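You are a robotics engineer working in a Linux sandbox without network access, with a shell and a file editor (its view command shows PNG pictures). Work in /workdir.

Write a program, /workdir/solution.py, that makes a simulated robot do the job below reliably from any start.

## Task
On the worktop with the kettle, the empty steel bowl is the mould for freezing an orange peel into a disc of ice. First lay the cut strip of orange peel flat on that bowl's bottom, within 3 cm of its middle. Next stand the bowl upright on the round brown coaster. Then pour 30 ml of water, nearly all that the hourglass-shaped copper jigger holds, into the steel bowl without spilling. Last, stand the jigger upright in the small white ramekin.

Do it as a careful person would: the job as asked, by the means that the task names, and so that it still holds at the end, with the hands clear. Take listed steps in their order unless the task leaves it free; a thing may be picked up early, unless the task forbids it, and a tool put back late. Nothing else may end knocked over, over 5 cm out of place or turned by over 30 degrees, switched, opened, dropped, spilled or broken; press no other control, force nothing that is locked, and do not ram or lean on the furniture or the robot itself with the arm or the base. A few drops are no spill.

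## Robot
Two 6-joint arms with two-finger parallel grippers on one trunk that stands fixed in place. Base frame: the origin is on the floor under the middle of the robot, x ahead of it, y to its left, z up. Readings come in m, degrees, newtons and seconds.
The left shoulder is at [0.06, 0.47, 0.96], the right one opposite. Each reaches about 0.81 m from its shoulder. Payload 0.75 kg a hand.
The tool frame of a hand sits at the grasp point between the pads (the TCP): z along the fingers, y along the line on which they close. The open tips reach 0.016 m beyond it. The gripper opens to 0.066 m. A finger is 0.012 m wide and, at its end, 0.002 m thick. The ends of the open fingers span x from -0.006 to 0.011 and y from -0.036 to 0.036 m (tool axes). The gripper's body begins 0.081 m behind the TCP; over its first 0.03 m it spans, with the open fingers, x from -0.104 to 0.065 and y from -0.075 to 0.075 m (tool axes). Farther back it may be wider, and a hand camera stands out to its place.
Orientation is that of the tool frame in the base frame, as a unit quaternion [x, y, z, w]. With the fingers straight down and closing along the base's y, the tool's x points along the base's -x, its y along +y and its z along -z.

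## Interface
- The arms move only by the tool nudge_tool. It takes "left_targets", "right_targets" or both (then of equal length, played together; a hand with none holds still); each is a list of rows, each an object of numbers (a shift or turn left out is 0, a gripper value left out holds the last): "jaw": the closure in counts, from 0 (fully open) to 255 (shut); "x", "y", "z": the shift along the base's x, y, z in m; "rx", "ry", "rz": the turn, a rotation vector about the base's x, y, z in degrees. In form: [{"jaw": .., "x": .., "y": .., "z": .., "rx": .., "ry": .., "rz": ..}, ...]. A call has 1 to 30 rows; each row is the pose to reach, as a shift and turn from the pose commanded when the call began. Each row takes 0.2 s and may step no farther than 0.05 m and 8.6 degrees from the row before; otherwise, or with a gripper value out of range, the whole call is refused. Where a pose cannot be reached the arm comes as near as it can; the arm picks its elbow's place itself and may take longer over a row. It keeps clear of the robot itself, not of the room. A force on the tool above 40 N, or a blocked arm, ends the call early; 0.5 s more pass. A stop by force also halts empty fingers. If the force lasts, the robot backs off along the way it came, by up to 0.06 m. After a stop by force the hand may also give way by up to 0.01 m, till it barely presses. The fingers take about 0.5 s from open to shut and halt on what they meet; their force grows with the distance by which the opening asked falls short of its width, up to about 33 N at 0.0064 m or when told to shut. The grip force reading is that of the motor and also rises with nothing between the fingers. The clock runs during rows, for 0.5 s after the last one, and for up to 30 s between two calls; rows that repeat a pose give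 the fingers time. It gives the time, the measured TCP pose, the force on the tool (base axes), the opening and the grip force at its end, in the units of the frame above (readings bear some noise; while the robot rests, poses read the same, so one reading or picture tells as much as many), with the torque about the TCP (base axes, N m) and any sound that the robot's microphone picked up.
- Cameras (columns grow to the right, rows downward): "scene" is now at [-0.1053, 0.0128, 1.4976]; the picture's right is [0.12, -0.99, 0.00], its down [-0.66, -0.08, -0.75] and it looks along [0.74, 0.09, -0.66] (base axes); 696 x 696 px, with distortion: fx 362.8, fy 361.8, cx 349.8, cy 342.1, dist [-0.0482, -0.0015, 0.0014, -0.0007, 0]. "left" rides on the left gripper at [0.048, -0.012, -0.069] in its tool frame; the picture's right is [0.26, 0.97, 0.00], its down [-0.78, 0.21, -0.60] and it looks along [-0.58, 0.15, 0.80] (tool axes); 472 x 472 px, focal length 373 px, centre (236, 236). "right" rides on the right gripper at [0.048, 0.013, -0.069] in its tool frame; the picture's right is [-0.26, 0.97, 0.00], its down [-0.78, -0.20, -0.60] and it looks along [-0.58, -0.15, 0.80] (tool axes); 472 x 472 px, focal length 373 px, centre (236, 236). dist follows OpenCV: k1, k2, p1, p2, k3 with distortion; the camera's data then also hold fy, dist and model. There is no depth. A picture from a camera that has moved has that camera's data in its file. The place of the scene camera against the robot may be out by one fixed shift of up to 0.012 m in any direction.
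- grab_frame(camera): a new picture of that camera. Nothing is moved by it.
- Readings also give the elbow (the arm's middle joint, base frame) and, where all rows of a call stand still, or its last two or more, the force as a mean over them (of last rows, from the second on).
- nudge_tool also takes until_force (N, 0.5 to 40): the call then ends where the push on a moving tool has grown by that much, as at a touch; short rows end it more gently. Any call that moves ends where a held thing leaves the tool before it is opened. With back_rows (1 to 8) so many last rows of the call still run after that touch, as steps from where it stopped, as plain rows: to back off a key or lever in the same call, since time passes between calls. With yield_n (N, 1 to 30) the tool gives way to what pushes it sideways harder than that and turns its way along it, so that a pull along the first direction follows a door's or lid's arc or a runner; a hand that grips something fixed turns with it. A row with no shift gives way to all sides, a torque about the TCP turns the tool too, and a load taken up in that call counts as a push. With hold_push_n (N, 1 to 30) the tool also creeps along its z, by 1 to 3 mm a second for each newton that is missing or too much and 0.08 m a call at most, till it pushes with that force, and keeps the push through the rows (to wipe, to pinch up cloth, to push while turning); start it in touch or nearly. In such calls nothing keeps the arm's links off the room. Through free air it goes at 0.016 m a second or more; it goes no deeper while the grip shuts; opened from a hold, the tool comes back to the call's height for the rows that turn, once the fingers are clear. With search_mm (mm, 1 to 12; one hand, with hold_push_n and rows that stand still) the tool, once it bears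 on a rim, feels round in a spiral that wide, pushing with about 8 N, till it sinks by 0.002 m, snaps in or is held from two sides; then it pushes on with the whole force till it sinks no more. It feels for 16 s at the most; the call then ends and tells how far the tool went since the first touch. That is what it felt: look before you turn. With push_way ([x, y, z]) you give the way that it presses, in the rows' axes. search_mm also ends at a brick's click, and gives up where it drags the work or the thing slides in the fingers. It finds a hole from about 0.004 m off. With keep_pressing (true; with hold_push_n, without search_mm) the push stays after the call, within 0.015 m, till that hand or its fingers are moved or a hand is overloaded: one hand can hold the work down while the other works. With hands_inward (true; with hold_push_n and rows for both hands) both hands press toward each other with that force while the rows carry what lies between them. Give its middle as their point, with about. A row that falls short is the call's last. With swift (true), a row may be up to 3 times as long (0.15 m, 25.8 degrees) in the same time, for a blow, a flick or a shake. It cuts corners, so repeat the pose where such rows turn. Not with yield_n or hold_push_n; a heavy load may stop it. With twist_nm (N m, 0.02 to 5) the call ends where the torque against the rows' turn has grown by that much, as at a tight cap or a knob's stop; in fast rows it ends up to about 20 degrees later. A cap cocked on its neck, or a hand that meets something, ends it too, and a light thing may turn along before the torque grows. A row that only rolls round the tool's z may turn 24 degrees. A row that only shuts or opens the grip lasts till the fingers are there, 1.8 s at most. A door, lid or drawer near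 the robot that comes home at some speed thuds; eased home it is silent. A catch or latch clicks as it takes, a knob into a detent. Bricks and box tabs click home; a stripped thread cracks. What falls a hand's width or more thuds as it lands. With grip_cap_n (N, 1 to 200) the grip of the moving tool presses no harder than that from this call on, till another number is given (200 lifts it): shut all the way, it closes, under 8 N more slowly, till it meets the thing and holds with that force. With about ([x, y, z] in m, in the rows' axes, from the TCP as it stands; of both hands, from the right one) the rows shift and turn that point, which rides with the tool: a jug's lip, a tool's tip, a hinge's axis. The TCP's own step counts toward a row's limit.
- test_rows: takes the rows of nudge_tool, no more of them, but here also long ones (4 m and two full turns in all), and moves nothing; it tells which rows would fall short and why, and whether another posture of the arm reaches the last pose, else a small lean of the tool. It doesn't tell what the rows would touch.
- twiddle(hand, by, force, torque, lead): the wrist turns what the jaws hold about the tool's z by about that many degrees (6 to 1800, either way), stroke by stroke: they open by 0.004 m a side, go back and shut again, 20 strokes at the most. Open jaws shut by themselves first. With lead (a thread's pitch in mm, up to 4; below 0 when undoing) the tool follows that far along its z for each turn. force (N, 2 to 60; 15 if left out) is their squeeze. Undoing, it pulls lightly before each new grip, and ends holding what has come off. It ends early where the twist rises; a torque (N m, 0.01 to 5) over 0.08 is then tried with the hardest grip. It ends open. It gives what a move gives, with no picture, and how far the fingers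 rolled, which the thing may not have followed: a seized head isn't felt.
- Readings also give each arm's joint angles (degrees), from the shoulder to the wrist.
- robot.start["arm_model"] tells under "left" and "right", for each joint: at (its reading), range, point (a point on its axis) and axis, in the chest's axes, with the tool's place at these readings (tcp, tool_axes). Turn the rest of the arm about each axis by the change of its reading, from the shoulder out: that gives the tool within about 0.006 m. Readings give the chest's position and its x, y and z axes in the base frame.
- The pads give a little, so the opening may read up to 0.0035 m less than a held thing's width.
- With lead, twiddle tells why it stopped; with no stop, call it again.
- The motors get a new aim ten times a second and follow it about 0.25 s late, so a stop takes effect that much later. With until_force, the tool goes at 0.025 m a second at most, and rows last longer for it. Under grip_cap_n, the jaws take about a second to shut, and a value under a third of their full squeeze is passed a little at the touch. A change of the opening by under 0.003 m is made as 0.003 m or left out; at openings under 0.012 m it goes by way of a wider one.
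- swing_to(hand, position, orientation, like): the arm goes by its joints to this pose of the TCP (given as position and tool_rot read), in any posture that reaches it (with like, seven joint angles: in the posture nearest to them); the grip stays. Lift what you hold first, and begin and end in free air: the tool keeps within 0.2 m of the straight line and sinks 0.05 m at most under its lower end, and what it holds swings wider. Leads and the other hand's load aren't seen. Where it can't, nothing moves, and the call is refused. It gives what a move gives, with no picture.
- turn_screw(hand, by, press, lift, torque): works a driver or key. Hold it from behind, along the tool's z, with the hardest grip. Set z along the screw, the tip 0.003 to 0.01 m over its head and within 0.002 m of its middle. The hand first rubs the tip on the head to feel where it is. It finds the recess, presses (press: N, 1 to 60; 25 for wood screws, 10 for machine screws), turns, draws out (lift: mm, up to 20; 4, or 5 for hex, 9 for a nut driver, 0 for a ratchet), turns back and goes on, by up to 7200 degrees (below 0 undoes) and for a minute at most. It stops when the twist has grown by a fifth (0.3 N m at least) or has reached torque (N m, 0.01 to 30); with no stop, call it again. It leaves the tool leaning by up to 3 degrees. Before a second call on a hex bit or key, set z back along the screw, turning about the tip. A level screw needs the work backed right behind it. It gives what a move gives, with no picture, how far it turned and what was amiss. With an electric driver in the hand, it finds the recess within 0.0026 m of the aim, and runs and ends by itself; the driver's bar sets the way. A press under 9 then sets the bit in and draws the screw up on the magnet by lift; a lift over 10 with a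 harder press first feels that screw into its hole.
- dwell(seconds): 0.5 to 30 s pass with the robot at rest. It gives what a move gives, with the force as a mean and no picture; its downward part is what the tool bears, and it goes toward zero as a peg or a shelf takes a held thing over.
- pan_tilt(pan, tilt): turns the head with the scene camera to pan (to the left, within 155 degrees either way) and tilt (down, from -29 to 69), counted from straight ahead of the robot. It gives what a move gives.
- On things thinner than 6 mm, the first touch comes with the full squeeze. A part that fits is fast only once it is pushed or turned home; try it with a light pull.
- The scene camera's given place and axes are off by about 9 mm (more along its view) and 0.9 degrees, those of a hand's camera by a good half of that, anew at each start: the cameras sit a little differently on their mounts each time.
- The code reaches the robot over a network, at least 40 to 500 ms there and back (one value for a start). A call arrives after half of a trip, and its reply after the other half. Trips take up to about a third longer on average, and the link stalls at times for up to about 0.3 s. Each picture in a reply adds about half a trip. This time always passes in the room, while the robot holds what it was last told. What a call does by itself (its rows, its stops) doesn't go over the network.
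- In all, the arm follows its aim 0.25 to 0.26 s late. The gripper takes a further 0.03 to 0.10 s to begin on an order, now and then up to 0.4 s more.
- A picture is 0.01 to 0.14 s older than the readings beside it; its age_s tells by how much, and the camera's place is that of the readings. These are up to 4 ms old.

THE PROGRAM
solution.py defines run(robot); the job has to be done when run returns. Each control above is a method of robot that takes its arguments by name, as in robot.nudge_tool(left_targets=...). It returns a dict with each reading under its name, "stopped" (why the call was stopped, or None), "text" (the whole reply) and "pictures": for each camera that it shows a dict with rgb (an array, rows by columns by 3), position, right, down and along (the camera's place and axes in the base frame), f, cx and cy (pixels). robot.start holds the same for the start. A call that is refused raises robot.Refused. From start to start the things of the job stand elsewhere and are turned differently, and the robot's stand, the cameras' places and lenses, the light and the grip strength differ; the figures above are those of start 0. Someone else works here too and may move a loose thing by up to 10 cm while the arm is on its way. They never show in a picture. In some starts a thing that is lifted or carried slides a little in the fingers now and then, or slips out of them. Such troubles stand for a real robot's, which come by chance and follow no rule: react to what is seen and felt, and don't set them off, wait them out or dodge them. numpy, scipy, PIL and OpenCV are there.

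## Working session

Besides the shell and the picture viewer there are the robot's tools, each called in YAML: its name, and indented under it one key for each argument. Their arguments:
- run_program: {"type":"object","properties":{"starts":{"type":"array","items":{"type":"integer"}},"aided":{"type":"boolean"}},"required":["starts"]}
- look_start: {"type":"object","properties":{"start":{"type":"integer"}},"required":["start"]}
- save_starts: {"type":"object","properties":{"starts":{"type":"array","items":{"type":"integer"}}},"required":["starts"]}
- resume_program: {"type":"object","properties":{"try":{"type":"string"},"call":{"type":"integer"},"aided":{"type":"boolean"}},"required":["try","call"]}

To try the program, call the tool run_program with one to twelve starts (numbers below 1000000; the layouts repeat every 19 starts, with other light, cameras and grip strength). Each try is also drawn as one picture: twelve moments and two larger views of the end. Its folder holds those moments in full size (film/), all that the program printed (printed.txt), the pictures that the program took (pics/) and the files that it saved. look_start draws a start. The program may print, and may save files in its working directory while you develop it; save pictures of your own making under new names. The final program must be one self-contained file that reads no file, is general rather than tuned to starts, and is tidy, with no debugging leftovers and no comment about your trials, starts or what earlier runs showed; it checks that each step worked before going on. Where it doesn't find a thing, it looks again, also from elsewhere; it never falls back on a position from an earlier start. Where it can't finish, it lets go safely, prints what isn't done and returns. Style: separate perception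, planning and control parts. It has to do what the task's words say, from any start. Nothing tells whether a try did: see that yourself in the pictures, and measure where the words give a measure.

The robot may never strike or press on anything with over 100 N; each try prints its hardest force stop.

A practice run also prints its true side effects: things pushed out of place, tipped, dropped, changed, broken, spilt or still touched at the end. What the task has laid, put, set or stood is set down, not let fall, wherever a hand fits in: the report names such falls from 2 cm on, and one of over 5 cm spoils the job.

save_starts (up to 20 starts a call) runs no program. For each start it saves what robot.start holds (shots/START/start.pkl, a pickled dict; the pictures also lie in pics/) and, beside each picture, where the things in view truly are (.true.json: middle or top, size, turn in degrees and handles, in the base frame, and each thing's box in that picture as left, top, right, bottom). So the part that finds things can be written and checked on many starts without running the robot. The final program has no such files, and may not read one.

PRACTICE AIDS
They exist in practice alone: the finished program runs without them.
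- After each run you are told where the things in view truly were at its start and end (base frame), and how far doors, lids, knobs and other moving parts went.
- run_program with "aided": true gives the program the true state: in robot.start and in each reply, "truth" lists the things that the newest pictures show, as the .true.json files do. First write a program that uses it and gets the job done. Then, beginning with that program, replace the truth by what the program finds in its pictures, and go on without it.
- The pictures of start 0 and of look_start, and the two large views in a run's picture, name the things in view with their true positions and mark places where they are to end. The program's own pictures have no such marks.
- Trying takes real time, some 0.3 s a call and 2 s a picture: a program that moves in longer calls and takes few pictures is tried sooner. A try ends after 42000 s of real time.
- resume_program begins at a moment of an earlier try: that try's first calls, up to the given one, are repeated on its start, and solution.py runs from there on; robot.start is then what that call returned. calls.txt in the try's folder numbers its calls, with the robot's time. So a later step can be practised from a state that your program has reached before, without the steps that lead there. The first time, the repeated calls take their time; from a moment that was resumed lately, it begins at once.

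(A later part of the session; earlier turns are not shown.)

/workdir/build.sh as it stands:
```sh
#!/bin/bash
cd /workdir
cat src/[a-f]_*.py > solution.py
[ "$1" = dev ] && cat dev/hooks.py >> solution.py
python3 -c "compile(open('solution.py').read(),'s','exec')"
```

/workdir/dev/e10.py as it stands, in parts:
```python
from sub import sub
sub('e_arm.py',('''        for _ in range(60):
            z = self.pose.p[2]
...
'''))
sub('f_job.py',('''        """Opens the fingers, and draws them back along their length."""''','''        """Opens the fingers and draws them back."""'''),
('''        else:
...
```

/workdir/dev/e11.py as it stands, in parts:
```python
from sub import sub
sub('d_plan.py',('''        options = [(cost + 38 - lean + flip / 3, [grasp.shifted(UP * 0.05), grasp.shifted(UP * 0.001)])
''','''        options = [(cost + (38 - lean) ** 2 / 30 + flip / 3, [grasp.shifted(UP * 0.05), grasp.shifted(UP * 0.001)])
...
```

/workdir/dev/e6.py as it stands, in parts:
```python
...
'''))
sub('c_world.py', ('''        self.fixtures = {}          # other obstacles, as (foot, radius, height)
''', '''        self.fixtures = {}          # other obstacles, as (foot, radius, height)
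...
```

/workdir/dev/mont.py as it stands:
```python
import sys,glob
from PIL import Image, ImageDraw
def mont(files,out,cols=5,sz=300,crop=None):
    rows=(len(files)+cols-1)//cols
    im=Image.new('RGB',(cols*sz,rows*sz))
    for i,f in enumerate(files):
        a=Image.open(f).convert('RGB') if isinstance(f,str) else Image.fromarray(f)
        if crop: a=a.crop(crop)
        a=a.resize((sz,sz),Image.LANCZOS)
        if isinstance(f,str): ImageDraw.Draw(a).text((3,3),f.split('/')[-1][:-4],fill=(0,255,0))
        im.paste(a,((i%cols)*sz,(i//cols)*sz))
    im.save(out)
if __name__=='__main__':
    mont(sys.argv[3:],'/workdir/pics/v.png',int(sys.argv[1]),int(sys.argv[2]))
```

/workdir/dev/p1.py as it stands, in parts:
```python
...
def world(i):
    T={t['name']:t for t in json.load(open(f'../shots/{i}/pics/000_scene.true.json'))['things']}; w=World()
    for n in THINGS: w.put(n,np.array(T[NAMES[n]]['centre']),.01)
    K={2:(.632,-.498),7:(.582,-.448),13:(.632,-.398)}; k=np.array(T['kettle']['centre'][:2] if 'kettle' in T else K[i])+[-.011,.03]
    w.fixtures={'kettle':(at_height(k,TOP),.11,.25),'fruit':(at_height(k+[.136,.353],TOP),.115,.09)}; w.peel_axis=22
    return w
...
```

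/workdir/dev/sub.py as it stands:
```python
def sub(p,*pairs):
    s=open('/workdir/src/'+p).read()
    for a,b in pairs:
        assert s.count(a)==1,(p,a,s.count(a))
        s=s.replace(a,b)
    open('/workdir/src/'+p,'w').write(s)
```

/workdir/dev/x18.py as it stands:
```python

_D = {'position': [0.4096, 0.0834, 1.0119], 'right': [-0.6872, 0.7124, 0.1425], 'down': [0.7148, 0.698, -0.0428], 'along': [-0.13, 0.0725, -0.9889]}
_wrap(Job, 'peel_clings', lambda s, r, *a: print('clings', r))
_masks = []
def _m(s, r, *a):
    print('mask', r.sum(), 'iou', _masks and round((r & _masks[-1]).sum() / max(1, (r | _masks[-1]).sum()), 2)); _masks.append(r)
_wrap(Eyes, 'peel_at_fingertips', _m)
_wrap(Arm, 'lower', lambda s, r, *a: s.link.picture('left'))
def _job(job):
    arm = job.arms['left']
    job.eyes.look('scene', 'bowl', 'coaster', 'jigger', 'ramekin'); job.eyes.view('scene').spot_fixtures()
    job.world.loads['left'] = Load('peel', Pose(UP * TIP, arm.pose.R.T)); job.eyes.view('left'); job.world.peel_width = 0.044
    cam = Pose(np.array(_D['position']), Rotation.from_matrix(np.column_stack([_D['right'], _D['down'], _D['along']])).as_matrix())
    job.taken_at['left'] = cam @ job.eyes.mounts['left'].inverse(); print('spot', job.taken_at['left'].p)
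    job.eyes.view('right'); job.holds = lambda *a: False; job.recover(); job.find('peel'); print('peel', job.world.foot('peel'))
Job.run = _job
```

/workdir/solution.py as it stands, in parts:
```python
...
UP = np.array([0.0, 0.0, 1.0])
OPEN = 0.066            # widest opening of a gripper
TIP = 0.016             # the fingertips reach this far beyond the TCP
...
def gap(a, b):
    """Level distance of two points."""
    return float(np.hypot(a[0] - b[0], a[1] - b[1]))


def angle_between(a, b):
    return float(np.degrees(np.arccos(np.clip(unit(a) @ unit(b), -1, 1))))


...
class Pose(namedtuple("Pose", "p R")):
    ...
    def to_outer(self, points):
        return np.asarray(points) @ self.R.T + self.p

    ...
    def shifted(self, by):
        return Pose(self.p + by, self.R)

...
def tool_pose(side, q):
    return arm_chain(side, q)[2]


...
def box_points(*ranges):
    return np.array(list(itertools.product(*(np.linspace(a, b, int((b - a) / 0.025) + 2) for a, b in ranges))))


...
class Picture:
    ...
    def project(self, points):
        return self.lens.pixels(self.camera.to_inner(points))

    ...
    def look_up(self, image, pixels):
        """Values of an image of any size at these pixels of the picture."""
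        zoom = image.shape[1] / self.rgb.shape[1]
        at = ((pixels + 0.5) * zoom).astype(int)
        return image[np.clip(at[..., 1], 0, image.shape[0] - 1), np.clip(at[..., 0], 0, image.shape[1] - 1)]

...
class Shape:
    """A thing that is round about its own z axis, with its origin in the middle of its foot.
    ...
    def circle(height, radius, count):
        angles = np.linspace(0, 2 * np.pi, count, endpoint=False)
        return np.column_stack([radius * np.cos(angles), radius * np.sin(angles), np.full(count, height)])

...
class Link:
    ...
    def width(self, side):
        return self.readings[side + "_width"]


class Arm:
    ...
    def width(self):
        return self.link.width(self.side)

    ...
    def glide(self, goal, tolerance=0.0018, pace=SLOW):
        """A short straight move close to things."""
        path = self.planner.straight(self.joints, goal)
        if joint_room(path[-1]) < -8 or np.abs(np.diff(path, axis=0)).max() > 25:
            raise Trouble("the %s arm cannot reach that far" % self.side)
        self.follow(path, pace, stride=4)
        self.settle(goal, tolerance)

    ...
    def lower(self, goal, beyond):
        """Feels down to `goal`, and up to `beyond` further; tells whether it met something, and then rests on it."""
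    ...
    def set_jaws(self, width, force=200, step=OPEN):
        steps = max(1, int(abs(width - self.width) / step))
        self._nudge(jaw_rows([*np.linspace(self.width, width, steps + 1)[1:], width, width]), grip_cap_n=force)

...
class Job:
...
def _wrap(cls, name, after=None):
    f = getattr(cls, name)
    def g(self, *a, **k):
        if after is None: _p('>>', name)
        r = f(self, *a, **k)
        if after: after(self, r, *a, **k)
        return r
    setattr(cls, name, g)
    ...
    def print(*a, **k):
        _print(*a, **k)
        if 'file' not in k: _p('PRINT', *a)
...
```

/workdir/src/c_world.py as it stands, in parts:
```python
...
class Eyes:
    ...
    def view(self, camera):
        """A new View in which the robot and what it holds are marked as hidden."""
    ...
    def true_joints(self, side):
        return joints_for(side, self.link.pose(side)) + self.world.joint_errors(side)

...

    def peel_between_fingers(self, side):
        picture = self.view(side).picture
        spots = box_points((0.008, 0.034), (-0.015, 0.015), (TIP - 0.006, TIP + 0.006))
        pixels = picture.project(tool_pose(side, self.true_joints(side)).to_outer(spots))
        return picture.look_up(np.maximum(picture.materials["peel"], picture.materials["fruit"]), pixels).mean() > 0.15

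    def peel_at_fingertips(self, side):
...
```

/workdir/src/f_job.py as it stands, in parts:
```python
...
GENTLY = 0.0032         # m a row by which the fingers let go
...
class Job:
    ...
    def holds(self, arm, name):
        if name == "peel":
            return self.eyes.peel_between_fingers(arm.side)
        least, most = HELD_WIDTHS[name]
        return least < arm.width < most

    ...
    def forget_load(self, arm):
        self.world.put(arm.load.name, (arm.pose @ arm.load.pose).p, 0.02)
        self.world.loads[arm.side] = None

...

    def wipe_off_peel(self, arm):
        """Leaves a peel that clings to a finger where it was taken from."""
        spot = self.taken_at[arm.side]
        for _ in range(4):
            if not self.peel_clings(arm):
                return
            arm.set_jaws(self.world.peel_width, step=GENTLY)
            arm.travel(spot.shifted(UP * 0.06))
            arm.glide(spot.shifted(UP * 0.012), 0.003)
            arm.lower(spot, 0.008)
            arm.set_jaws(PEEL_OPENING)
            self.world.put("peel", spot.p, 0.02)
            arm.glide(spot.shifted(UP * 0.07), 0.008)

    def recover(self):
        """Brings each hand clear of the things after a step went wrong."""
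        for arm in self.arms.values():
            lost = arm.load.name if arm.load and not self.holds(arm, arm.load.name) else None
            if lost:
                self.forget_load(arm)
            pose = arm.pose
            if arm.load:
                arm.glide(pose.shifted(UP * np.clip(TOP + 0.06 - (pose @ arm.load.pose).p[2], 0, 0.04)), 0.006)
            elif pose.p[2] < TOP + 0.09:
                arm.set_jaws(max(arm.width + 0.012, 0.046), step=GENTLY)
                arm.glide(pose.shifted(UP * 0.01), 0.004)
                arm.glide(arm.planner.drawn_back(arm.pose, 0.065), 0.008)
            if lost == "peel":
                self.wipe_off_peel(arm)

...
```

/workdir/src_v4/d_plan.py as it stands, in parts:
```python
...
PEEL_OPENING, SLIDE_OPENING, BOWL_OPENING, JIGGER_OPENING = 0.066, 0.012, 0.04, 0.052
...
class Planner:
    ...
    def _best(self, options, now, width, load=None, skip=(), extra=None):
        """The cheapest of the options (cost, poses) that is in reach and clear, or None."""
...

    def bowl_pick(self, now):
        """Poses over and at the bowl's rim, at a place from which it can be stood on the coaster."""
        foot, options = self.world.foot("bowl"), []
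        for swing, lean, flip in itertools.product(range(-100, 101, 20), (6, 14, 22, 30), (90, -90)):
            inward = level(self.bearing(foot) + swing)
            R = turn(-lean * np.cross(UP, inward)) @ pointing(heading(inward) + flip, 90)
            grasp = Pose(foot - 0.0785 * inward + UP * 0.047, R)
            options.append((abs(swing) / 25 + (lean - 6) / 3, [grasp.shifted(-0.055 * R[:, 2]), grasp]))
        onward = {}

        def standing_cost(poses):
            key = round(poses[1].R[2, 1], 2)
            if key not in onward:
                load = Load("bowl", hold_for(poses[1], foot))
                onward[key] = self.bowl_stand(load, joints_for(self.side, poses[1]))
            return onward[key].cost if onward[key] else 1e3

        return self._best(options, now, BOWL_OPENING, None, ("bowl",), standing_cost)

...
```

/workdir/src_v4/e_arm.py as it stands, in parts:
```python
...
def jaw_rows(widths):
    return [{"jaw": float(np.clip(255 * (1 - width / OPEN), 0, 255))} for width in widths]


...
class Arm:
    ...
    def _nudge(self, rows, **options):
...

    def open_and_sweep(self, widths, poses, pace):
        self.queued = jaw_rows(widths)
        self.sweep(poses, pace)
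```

View /workdir/pics/v.png

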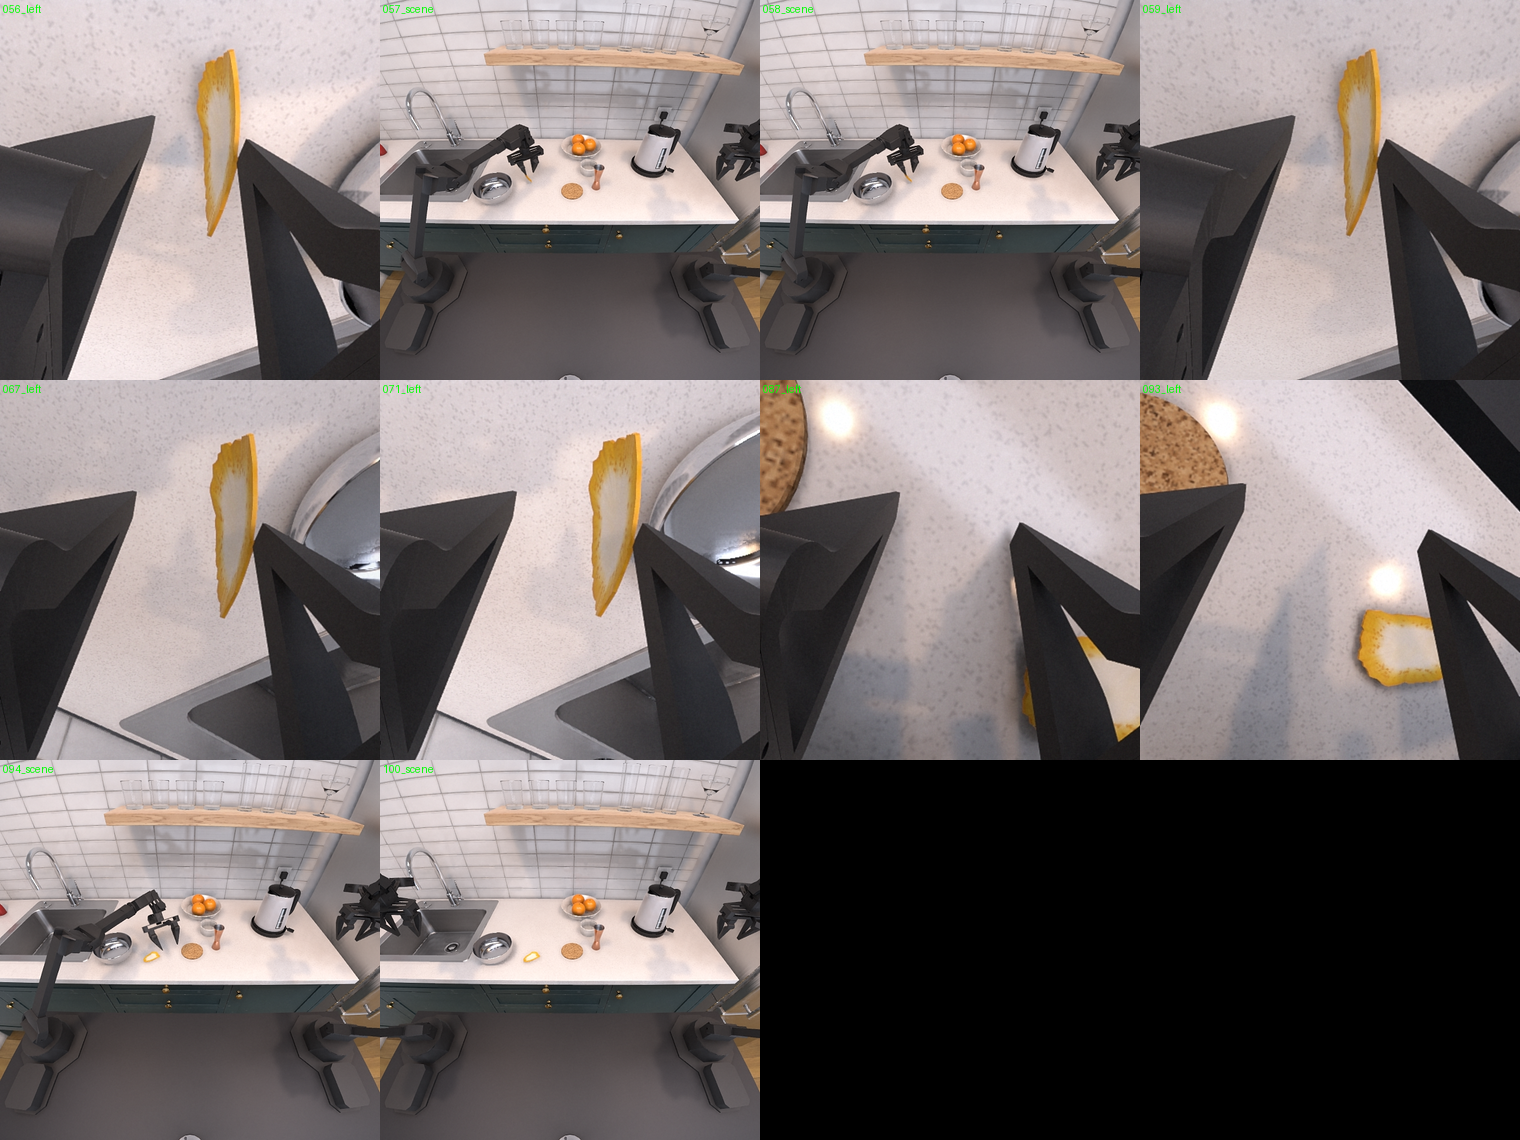

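```bash
cd /workdir && cp src_v4/c_world.py src_v4/f_job.py src/ && cd dev && python3 - <<'E'
from sub import sub
sub('c_world.py', ('''    def peel_between_fingers(self, side):
        picture = self.view(side).picture
        spots = box_points((0.008, 0.034), (-0.015, 0.015), (TIP - 0.006, TIP + 0.006))
        pixels = picture.project(tool_pose(side, self.true_joints(side)).to_outer(spots))
        return picture.look_up(np.maximum(picture.materials["peel"], picture.materials["fruit"]), pixels).mean() > 0.15
''','''    def _peel_share(self, side, spots):
        """Share of these points of the tool frame at which the hand's camera sees the peel's colours."""
        picture = self.view(side).picture
        pixels = picture.project(tool_pose(side, self.true_joints(side)).to_outer(spots))
        return picture.look_up(np.maximum(picture.materials["peel"], picture.materials["fruit"]), pixels).mean()

    def peel_between_fingers(self, side):
        return self._peel_share(side, box_points((0.008, 0.034), (-0.015, 0.015), (TIP - 0.006, TIP + 0.006))) > 0.15

    def peel_at_fingertip(self, side):
        rings = [Shape.circle(TIP, radius, 16) + [0, finger * self.link.width(side) / 2, 0]
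                 for finger, radius in itertools.product((-1, 1), (0.003, 0.006, 0.009))]
        return self._peel_share(side, np.vstack(rings)) > 0.02
'''))
sub('d_plan.py', ('''    def bowl_pick(self, now):''','''    def peel_wipe(self, now):
        """The present pose, and the one below it at which the fingertips meet the worktop or the bowl's bottom."""
        over, foot = tool_pose(self.side, now), self.world.foot("peel")
        down = over.shifted(UP * (foot - over.to_outer(UP * TIP))[2])
        options = [(0, [over, down])] if angle_between(over.R[:, 2], -UP) < 45 else []
        in_bowl = gap(foot, self.world.foot("bowl")) < 0.02
        return self._best(options, now, PEEL_OPENING, None, ("bowl",) if in_bowl else (), self._rim_cost)

    def bowl_pick(self, now):'''))
sub('f_job.py', ('''    def recover(self):
        """Brings each hand clear of the things after a step went wrong."""
        for arm in self.arms.values():
            if arm.load and not self.holds(arm, arm.load.name):
                self.forget_load(arm)
''','''    def wipe_off_peel(self, arm):
        """A peel that has slipped may still hang on a fingertip; it is then set down below the hand."""
        plan = self.eyes.peel_at_fingertip(arm.side) and arm.planner.peel_wipe(arm.joints)
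        if plan:
            over, down = plan.poses
            arm.glide(down.shifted(UP * 0.012), 0.003)
            arm.lower(down, 0.0)
            arm.set_jaws(PEEL_OPENING, step=GENTLY)
            arm.glide(over, 0.008)

    def recover(self):
        """Brings each hand clear of the things after a step went wrong."""
        for arm in self.arms.values():
            load = arm.load
            if load and not self.holds(arm, load.name):
                self.forget_load(arm)
                if load.name == "peel":
                    self.wipe_off_peel(arm)
'''))
s=open('x18.py').read()
a=s.index("_wrap(Job, 'peel_clings'"); b=s.index("_wrap(Arm, 'lower'")
s=s[:a]+"_wrap(Eyes, '_peel_share', lambda s, r, *a: print('share', r))\n_wrap(Arm, 'glide', lambda s, r, *a: s.link.picture('left'))\n"+s[b:]
open('x18.py','w').write(s)
E
cd /workdir && ./build.sh dev && cat dev/x18.py >> solution.py
```

```text
(no output)
```

resume_program:
  try: "052_start679"
  call: 45

```text
start 679: the program ran to its end; ended at 84 s after 31 calls; force stops 0; side effects: none; picture: runs/055_start679/film.png
truly, at the start (base frame, m): orange peel middle [0.38, 0.08, 0.914]; steel cube bowl middle [0.421, 0.246, 0.938], turned -16.0 degrees; coaster middle [0.436, -0.01, 0.913], turned 119.0 degrees; tall copper jigger middle [0.463, -0.122, 0.971], turned 109.0 degrees; ramekin middle [0.576, -0.095, 0.933], turned 98.0 degrees
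truly, at the end (base frame, m): orange peel middle [0.481, 0.225, 0.914]; steel cube bowl middle [0.421, 0.334, 0.938], turned -16.0 degrees; coaster middle [0.436, -0.01, 0.913], turned 119.0 degrees; tall copper jigger middle [0.463, -0.122, 0.971], turned 109.0 degrees; ramekin middle [0.576, -0.095, 0.933], turned 98.0 degrees; top sink run drawer middle [0.524, 0.105, 0.787], slid to 0.0 (shut 0.0, open 0.475); orange middle [0.711, -0.047, 0.953]; kettle switch middle [0.549, -0.503, 0.948], turned to 0.0 degrees (shut 0.0, open 14.0); kettle lid middle [0.622, -0.421, 1.125], turned to -0.0 degrees (shut 0.0, open 82.0); white fruit bowl middle [0.757, -0.065, 0.934], turned -90.0 degrees; kettle middle [0.632, -0.448, 1.024], turned -70.0 degrees; orange middle [0.804, -0.049, 0.953]; orange middle [0.756, -0.112, 0.953]; second sink run drawer middle [0.524, 0.105, 0.641], slid to 0.0 (shut 0.0, open 0.475); kettle base middle [0.621, -0.418, 0.921], turned -70.0 degrees
truly, parts that move: top sink run drawer slides from 0 (shut) to 475 (open) mm: 0 at the start, 0 to 0 on the way, 0 at the end; kettle switch turns from 0 (shut) to 14 (open) degrees: 0 at the start, 0 to 0 on the way, 0 at the end; second sink run drawer slides from 0 (shut) to 475 (open) mm: 0 at the start, 0 to 0 on the way, 0 at the end; kettle lid turns from 0 (shut) to 82 (open) degrees: -0 at the start, -0 to -0 on the way, -0 at the end; third sink run drawer slides from 0 (shut) to 475 (open) mm: 0 at the start, 0 to 0 on the way, 0 at the end
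spot [0.39825726 0.08779898 0.92737373]
share 0.13885015
peel [0.50079404 0.20894986 0.91      ]
calls 31 time 83.3 water None
```

```bash
cd /workdir && cut -c1-140 runs/055_start679/dev.txt | tail -22; cd dev; python3 mont.py 4 340 $(ls ../runs/055_start679/pics/*.png | grep -v right | tail -n +4)
```

```text
[1 56s]    put bowl [0.437 0.33  0.946] was None
[1 56s]    put coaster [ 0.455 -0.017  0.908] was None
[1 56s]    put jigger [ 0.499 -0.134  0.961] was None
[1 56s]    put ramekin [ 0.584 -0.099  0.96 ] was None
[1 56s] look scene ('bowl', 'coaster', 'jigger', 'ramekin') b c j r | bW:0.51/0.93/1.00 cW:0.66/0.99/1.00 jW:0.56/0.91/1.00 rW:0.32/0.73/0.6
[3 56s] PRINT spot [0.39825726 0.08779898 0.92737373]
[4 56s] >> recover
[4 56s]    put peel [0.499 0.186 0.963] was None
[5 56s] PRINT share 0.13885015
[10 64s]    glide left [0.499 0.186 0.938] err (1 -0 3) 0.4
[18 70s]    lower True err (0 -1 3)
[20 74s]    jaws (0.066,) 0.0658 0.1
[22 76s]    glide left [0.499 0.186 0.979] err (2 -0 2) 0.3
[24 78s]    jaws (0.078,) 0.066 0.0
[25 79s]    glide left [0.5   0.186 0.991] err (1 0 -3) 0.4
[29 83s]    glide left [0.5   0.186 1.053] err (-0 -1 0) 0.5
[30 83s] >> find
[31 83s] look scene ('peel',) p b c j r | j:0.57/0.91/1.00 c:0.66/0.99/1.00 b:0.49/0.93/1.00 r:0.30/0.72/0.72
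[31 83s] PRINT peel [0.50079404 0.20894986 0.91      ]
```

View /workdir/pics/v.png

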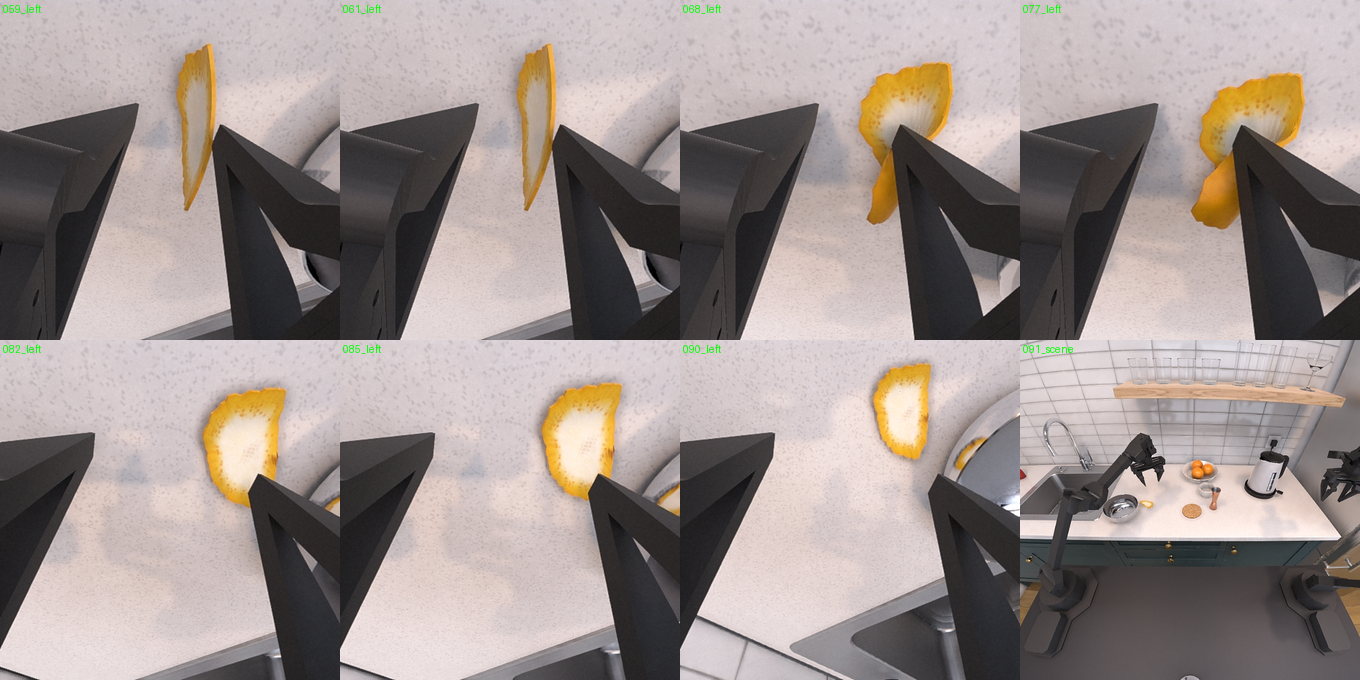

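```bash
cd /workdir/dev && python3 - <<'E'
from sub import sub
s=open('../src/d_plan.py').read(); a=s.index("    def peel_wipe"); b=s.index("    def bowl_pick")
open('../src/d_plan.py','w').write(s[:a]+'''    def peel_shed(self, now):
        """The present pose, and the one below it at which a peel that hangs on a fingertip just meets the ground."""
        over, foot = tool_pose(self.side, now), self.world.foot("peel")
        low = over.shifted(UP * min(0, (foot - over.to_outer(UP * TIP))[2] + 0.85 * self.world.peel_width))
        options = [(0, [over, low])] if angle_between(over.R[:, 2], -UP) < 45 else []
        in_bowl = gap(foot, self.world.foot("bowl")) < 0.02
        return self._best(options, now, PEEL_OPENING, None, ("bowl",) if in_bowl else ())

'''+s[b:])
s=open('../src/f_job.py').read(); a=s.index("    def wipe_off_peel"); b=s.index("    def recover")
open('../src/f_job.py','w').write((s[:a]+'''    def shed_peel(self, arm):
        """A peel that has slipped may still hang on a fingertip; it is then shaken off just over the ground."""
        for _ in range(3):
            plan = self.eyes.peel_at_fingertip(arm.side) and arm.planner.peel_shed(arm.joints)
            if not plan:
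                return
            arm.glide(plan.poses[1], 0.004)
            arm.flick_jaws()

'''+s[b:]).replace('wipe_off_peel','shed_peel'))
sub('e_arm.py', ('''    def open_and_sweep''','''    def flick_jaws(self):
        self._nudge(jaw_rows([OPEN, 0.7 * OPEN] * 3 + [OPEN]), grip_cap_n=200)

    def open_and_sweep'''))
E
cd /workdir && ./build.sh dev && cat dev/x18.py >> solution.py
```

```text
(no output)
```

resume_program:
  try: "052_start679"
  call: 45

```text
start 679: the program ran to its end; ended at 81 s after 25 calls; force stops 0; side effects: none; picture: runs/056_start679/film.png
truly, at the start (base frame, m): orange peel middle [0.38, 0.08, 0.914]; steel cube bowl middle [0.421, 0.246, 0.938], turned -16.0 degrees; coaster middle [0.436, -0.01, 0.913], turned 119.0 degrees; tall copper jigger middle [0.463, -0.122, 0.971], turned 109.0 degrees; ramekin middle [0.576, -0.095, 0.933], turned 98.0 degrees
truly, at the end (base frame, m): orange peel middle [0.496, 0.196, 0.914]; steel cube bowl middle [0.421, 0.334, 0.938], turned -16.0 degrees; coaster middle [0.436, -0.01, 0.913], turned 119.0 degrees; tall copper jigger middle [0.463, -0.122, 0.971], turned 109.0 degrees; ramekin middle [0.576, -0.095, 0.933], turned 98.0 degrees; top sink run drawer middle [0.524, 0.105, 0.787], slid to 0.0 (shut 0.0, open 0.475); orange middle [0.711, -0.047, 0.953]; kettle switch middle [0.549, -0.503, 0.948], turned to 0.0 degrees (shut 0.0, open 14.0); kettle lid middle [0.622, -0.421, 1.125], turned to -0.0 degrees (shut 0.0, open 82.0); white fruit bowl middle [0.757, -0.065, 0.934], turned -90.0 degrees; kettle middle [0.632, -0.448, 1.024], turned -70.0 degrees; orange middle [0.804, -0.049, 0.953]; orange middle [0.756, -0.112, 0.953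]; second sink run drawer middle [0.524, 0.105, 0.641], slid to 0.0 (shut 0.0, open 0.475); kettle base middle [0.621, -0.418, 0.921], turned -70.0 degrees
truly, parts that move: top sink run drawer slides from 0 (shut) to 475 (open) mm: 0 at the start, 0 to 0 on the way, 0 at the end; kettle switch turns from 0 (shut) to 14 (open) degrees: 0 at the start, 0 to 0 on the way, 0 at the end; second sink run drawer slides from 0 (shut) to 475 (open) mm: 0 at the start, 0 to 0 on the way, 0 at the end; kettle lid turns from 0 (shut) to 82 (open) degrees: -0 at the start, -0 to -0 on the way, -0 at the end
spot [0.39831102 0.08783228 0.92744976]
share 0.12999871
share 0.03995077
share 0.03125
peel [0.51246806 0.19003847 0.91      ]
calls 25 time 81.1 water None
```

```bash
cd /workdir && cut -c1-140 runs/056_start679/dev.txt | tail -n +7; cd dev; python3 mont.py 5 280 $(ls ../runs/056_start679/pics/*.png | grep -v right | tail -n +4)
```

```text
[4 56s] >> recover
[4 56s]    put peel [0.499 0.186 0.963] was None
[5 56s] PRINT share 0.12999871
[6 61s]    glide left [0.499 0.186 0.963] err (-0 0 -1) 0.1
[9 64s] PRINT share 0.03995077
[10 66s]    glide left [0.498 0.187 0.962] err (-0 0 0) 0.0
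[13 69s] PRINT share 0.03125
[14 70s]    glide left [0.497 0.187 0.962] err (0 0 0) 0.2
[17 75s]    jaws (0.0779,) 0.0659 0.0
[19 77s]    glide left [0.497 0.188 0.973] err (1 0 2) 0.3
[23 81s]    glide left [0.496 0.189 1.04 ] err (0 -0 -0) 0.2
[24 81s] >> find
[25 81s] look scene ('peel',) p b c j r | j:0.57/0.91/1.00 c:0.66/0.99/1.00 b:0.49/0.92/1.00 r:0.30/0.73/0.72
[25 81s] PRINT peel [0.51246806 0.19003847 0.91      ]
```

View /workdir/pics/v.png

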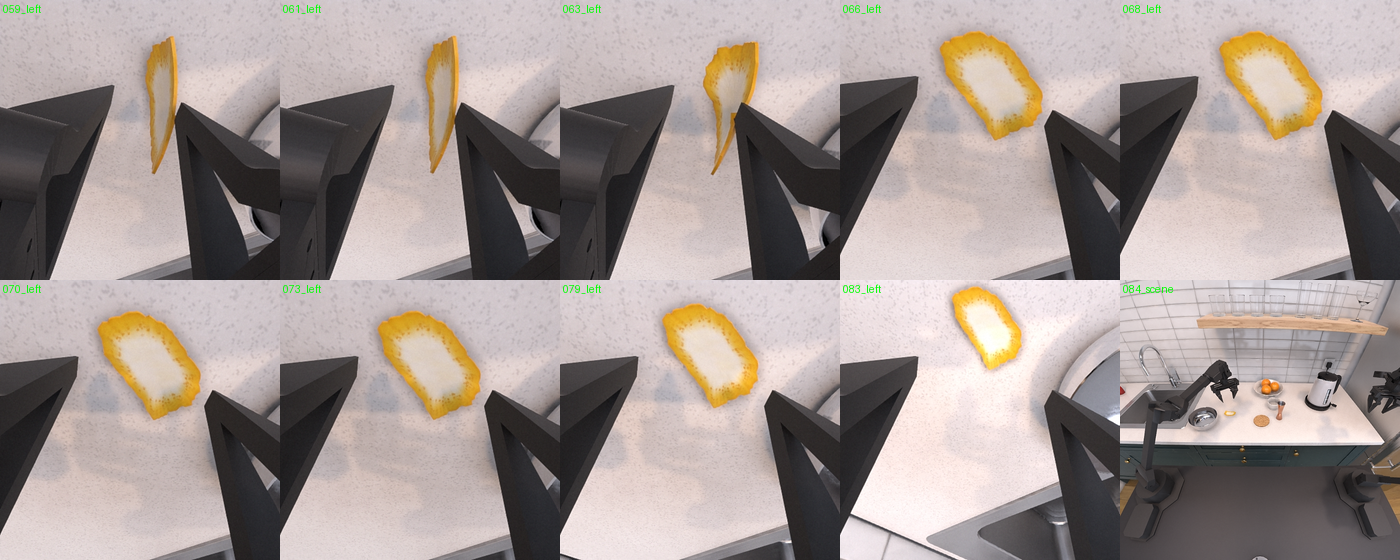

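```bash
cd /workdir && ./build.sh && awk 'length>120{print FILENAME": "FNR}' solution.py; diff runs/052_start674/solution.py solution.py; cp -r src src_v5; md5sum solution.py
```

```text
927c927,928
<     def peel_between_fingers(self, side):
---
>     def _peel_share(self, side, spots):
>         """Share of these points of the tool frame at which the hand's camera sees the peel's colours."""
929d929
<         spots = box_points((0.008, 0.034), (-0.015, 0.015), (TIP - 0.006, TIP + 0.006))
931c931,939
<         return picture.look_up(np.maximum(picture.materials["peel"], picture.materials["fruit"]), pixels).mean() > 0.15
---
>         return picture.look_up(np.maximum(picture.materials["peel"], picture.materials["fruit"]), pixels).mean()
> 
>     def peel_between_fingers(self, side):
>         return self._peel_share(side, box_points((0.008, 0.034), (-0.015, 0.015), (TIP - 0.006, TIP + 0.006))) > 0.15
> 
>     def peel_at_fingertip(self, side):
>         rings = [Shape.circle(TIP, radius, 16) + [0, finger * self.link.width(side) / 2, 0]
>                  for finger, radius in itertools.product((-1, 1), (0.003, 0.006, 0.009))]
>         return self._peel_share(side, np.vstack(rings)) > 0.02
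1277a1286,1293
>     def peel_shed(self, now):
>         """The present pose, and the one below it at which a peel that hangs on a fingertip just meets the ground."""
>         over, foot = tool_pose(self.side, now), self.world.foot("peel")
>         low = over.shifted(UP * min(0, (foot - over.to_outer(UP * TIP))[2] + 0.85 * self.world.peel_width))
>         options = [(0, [over, low])] if angle_between(over.R[:, 2], -UP) < 45 else []
>         in_bowl = gap(foot, self.world.foot("bowl")) < 0.02
>         return self._best(options, now, PEEL_OPENING, None, ("bowl",) if in_bowl else ())
> 
1546a1563,1565
>     def flick_jaws(self):
>         self._nudge(jaw_rows([OPEN, 0.7 * OPEN] * 3 + [OPEN]), grip_cap_n=200)
> 
1738a1758,1766
>     def shed_peel(self, arm):
>         """A peel that has slipped may still hang on a fingertip; it is then shaken off just over the ground."""
>         for _ in range(3):
>             plan = self.eyes.peel_at_fingertip(arm.side) and arm.planner.peel_shed(arm.joints)
>             if not plan:
>                 return
>             arm.glide(plan.poses[1], 0.004)
>             arm.flick_jaws()
> 
1742c1770,1771
<             if arm.load and not self.holds(arm, arm.load.name):
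---
>             load = arm.load
>             if load and not self.holds(arm, load.name):
1743a1773,1774
>                 if load.name == "peel":
>                     self.shed_peel(arm)
24b85161b127a01f56b21a913b6d18da  solution.py
```

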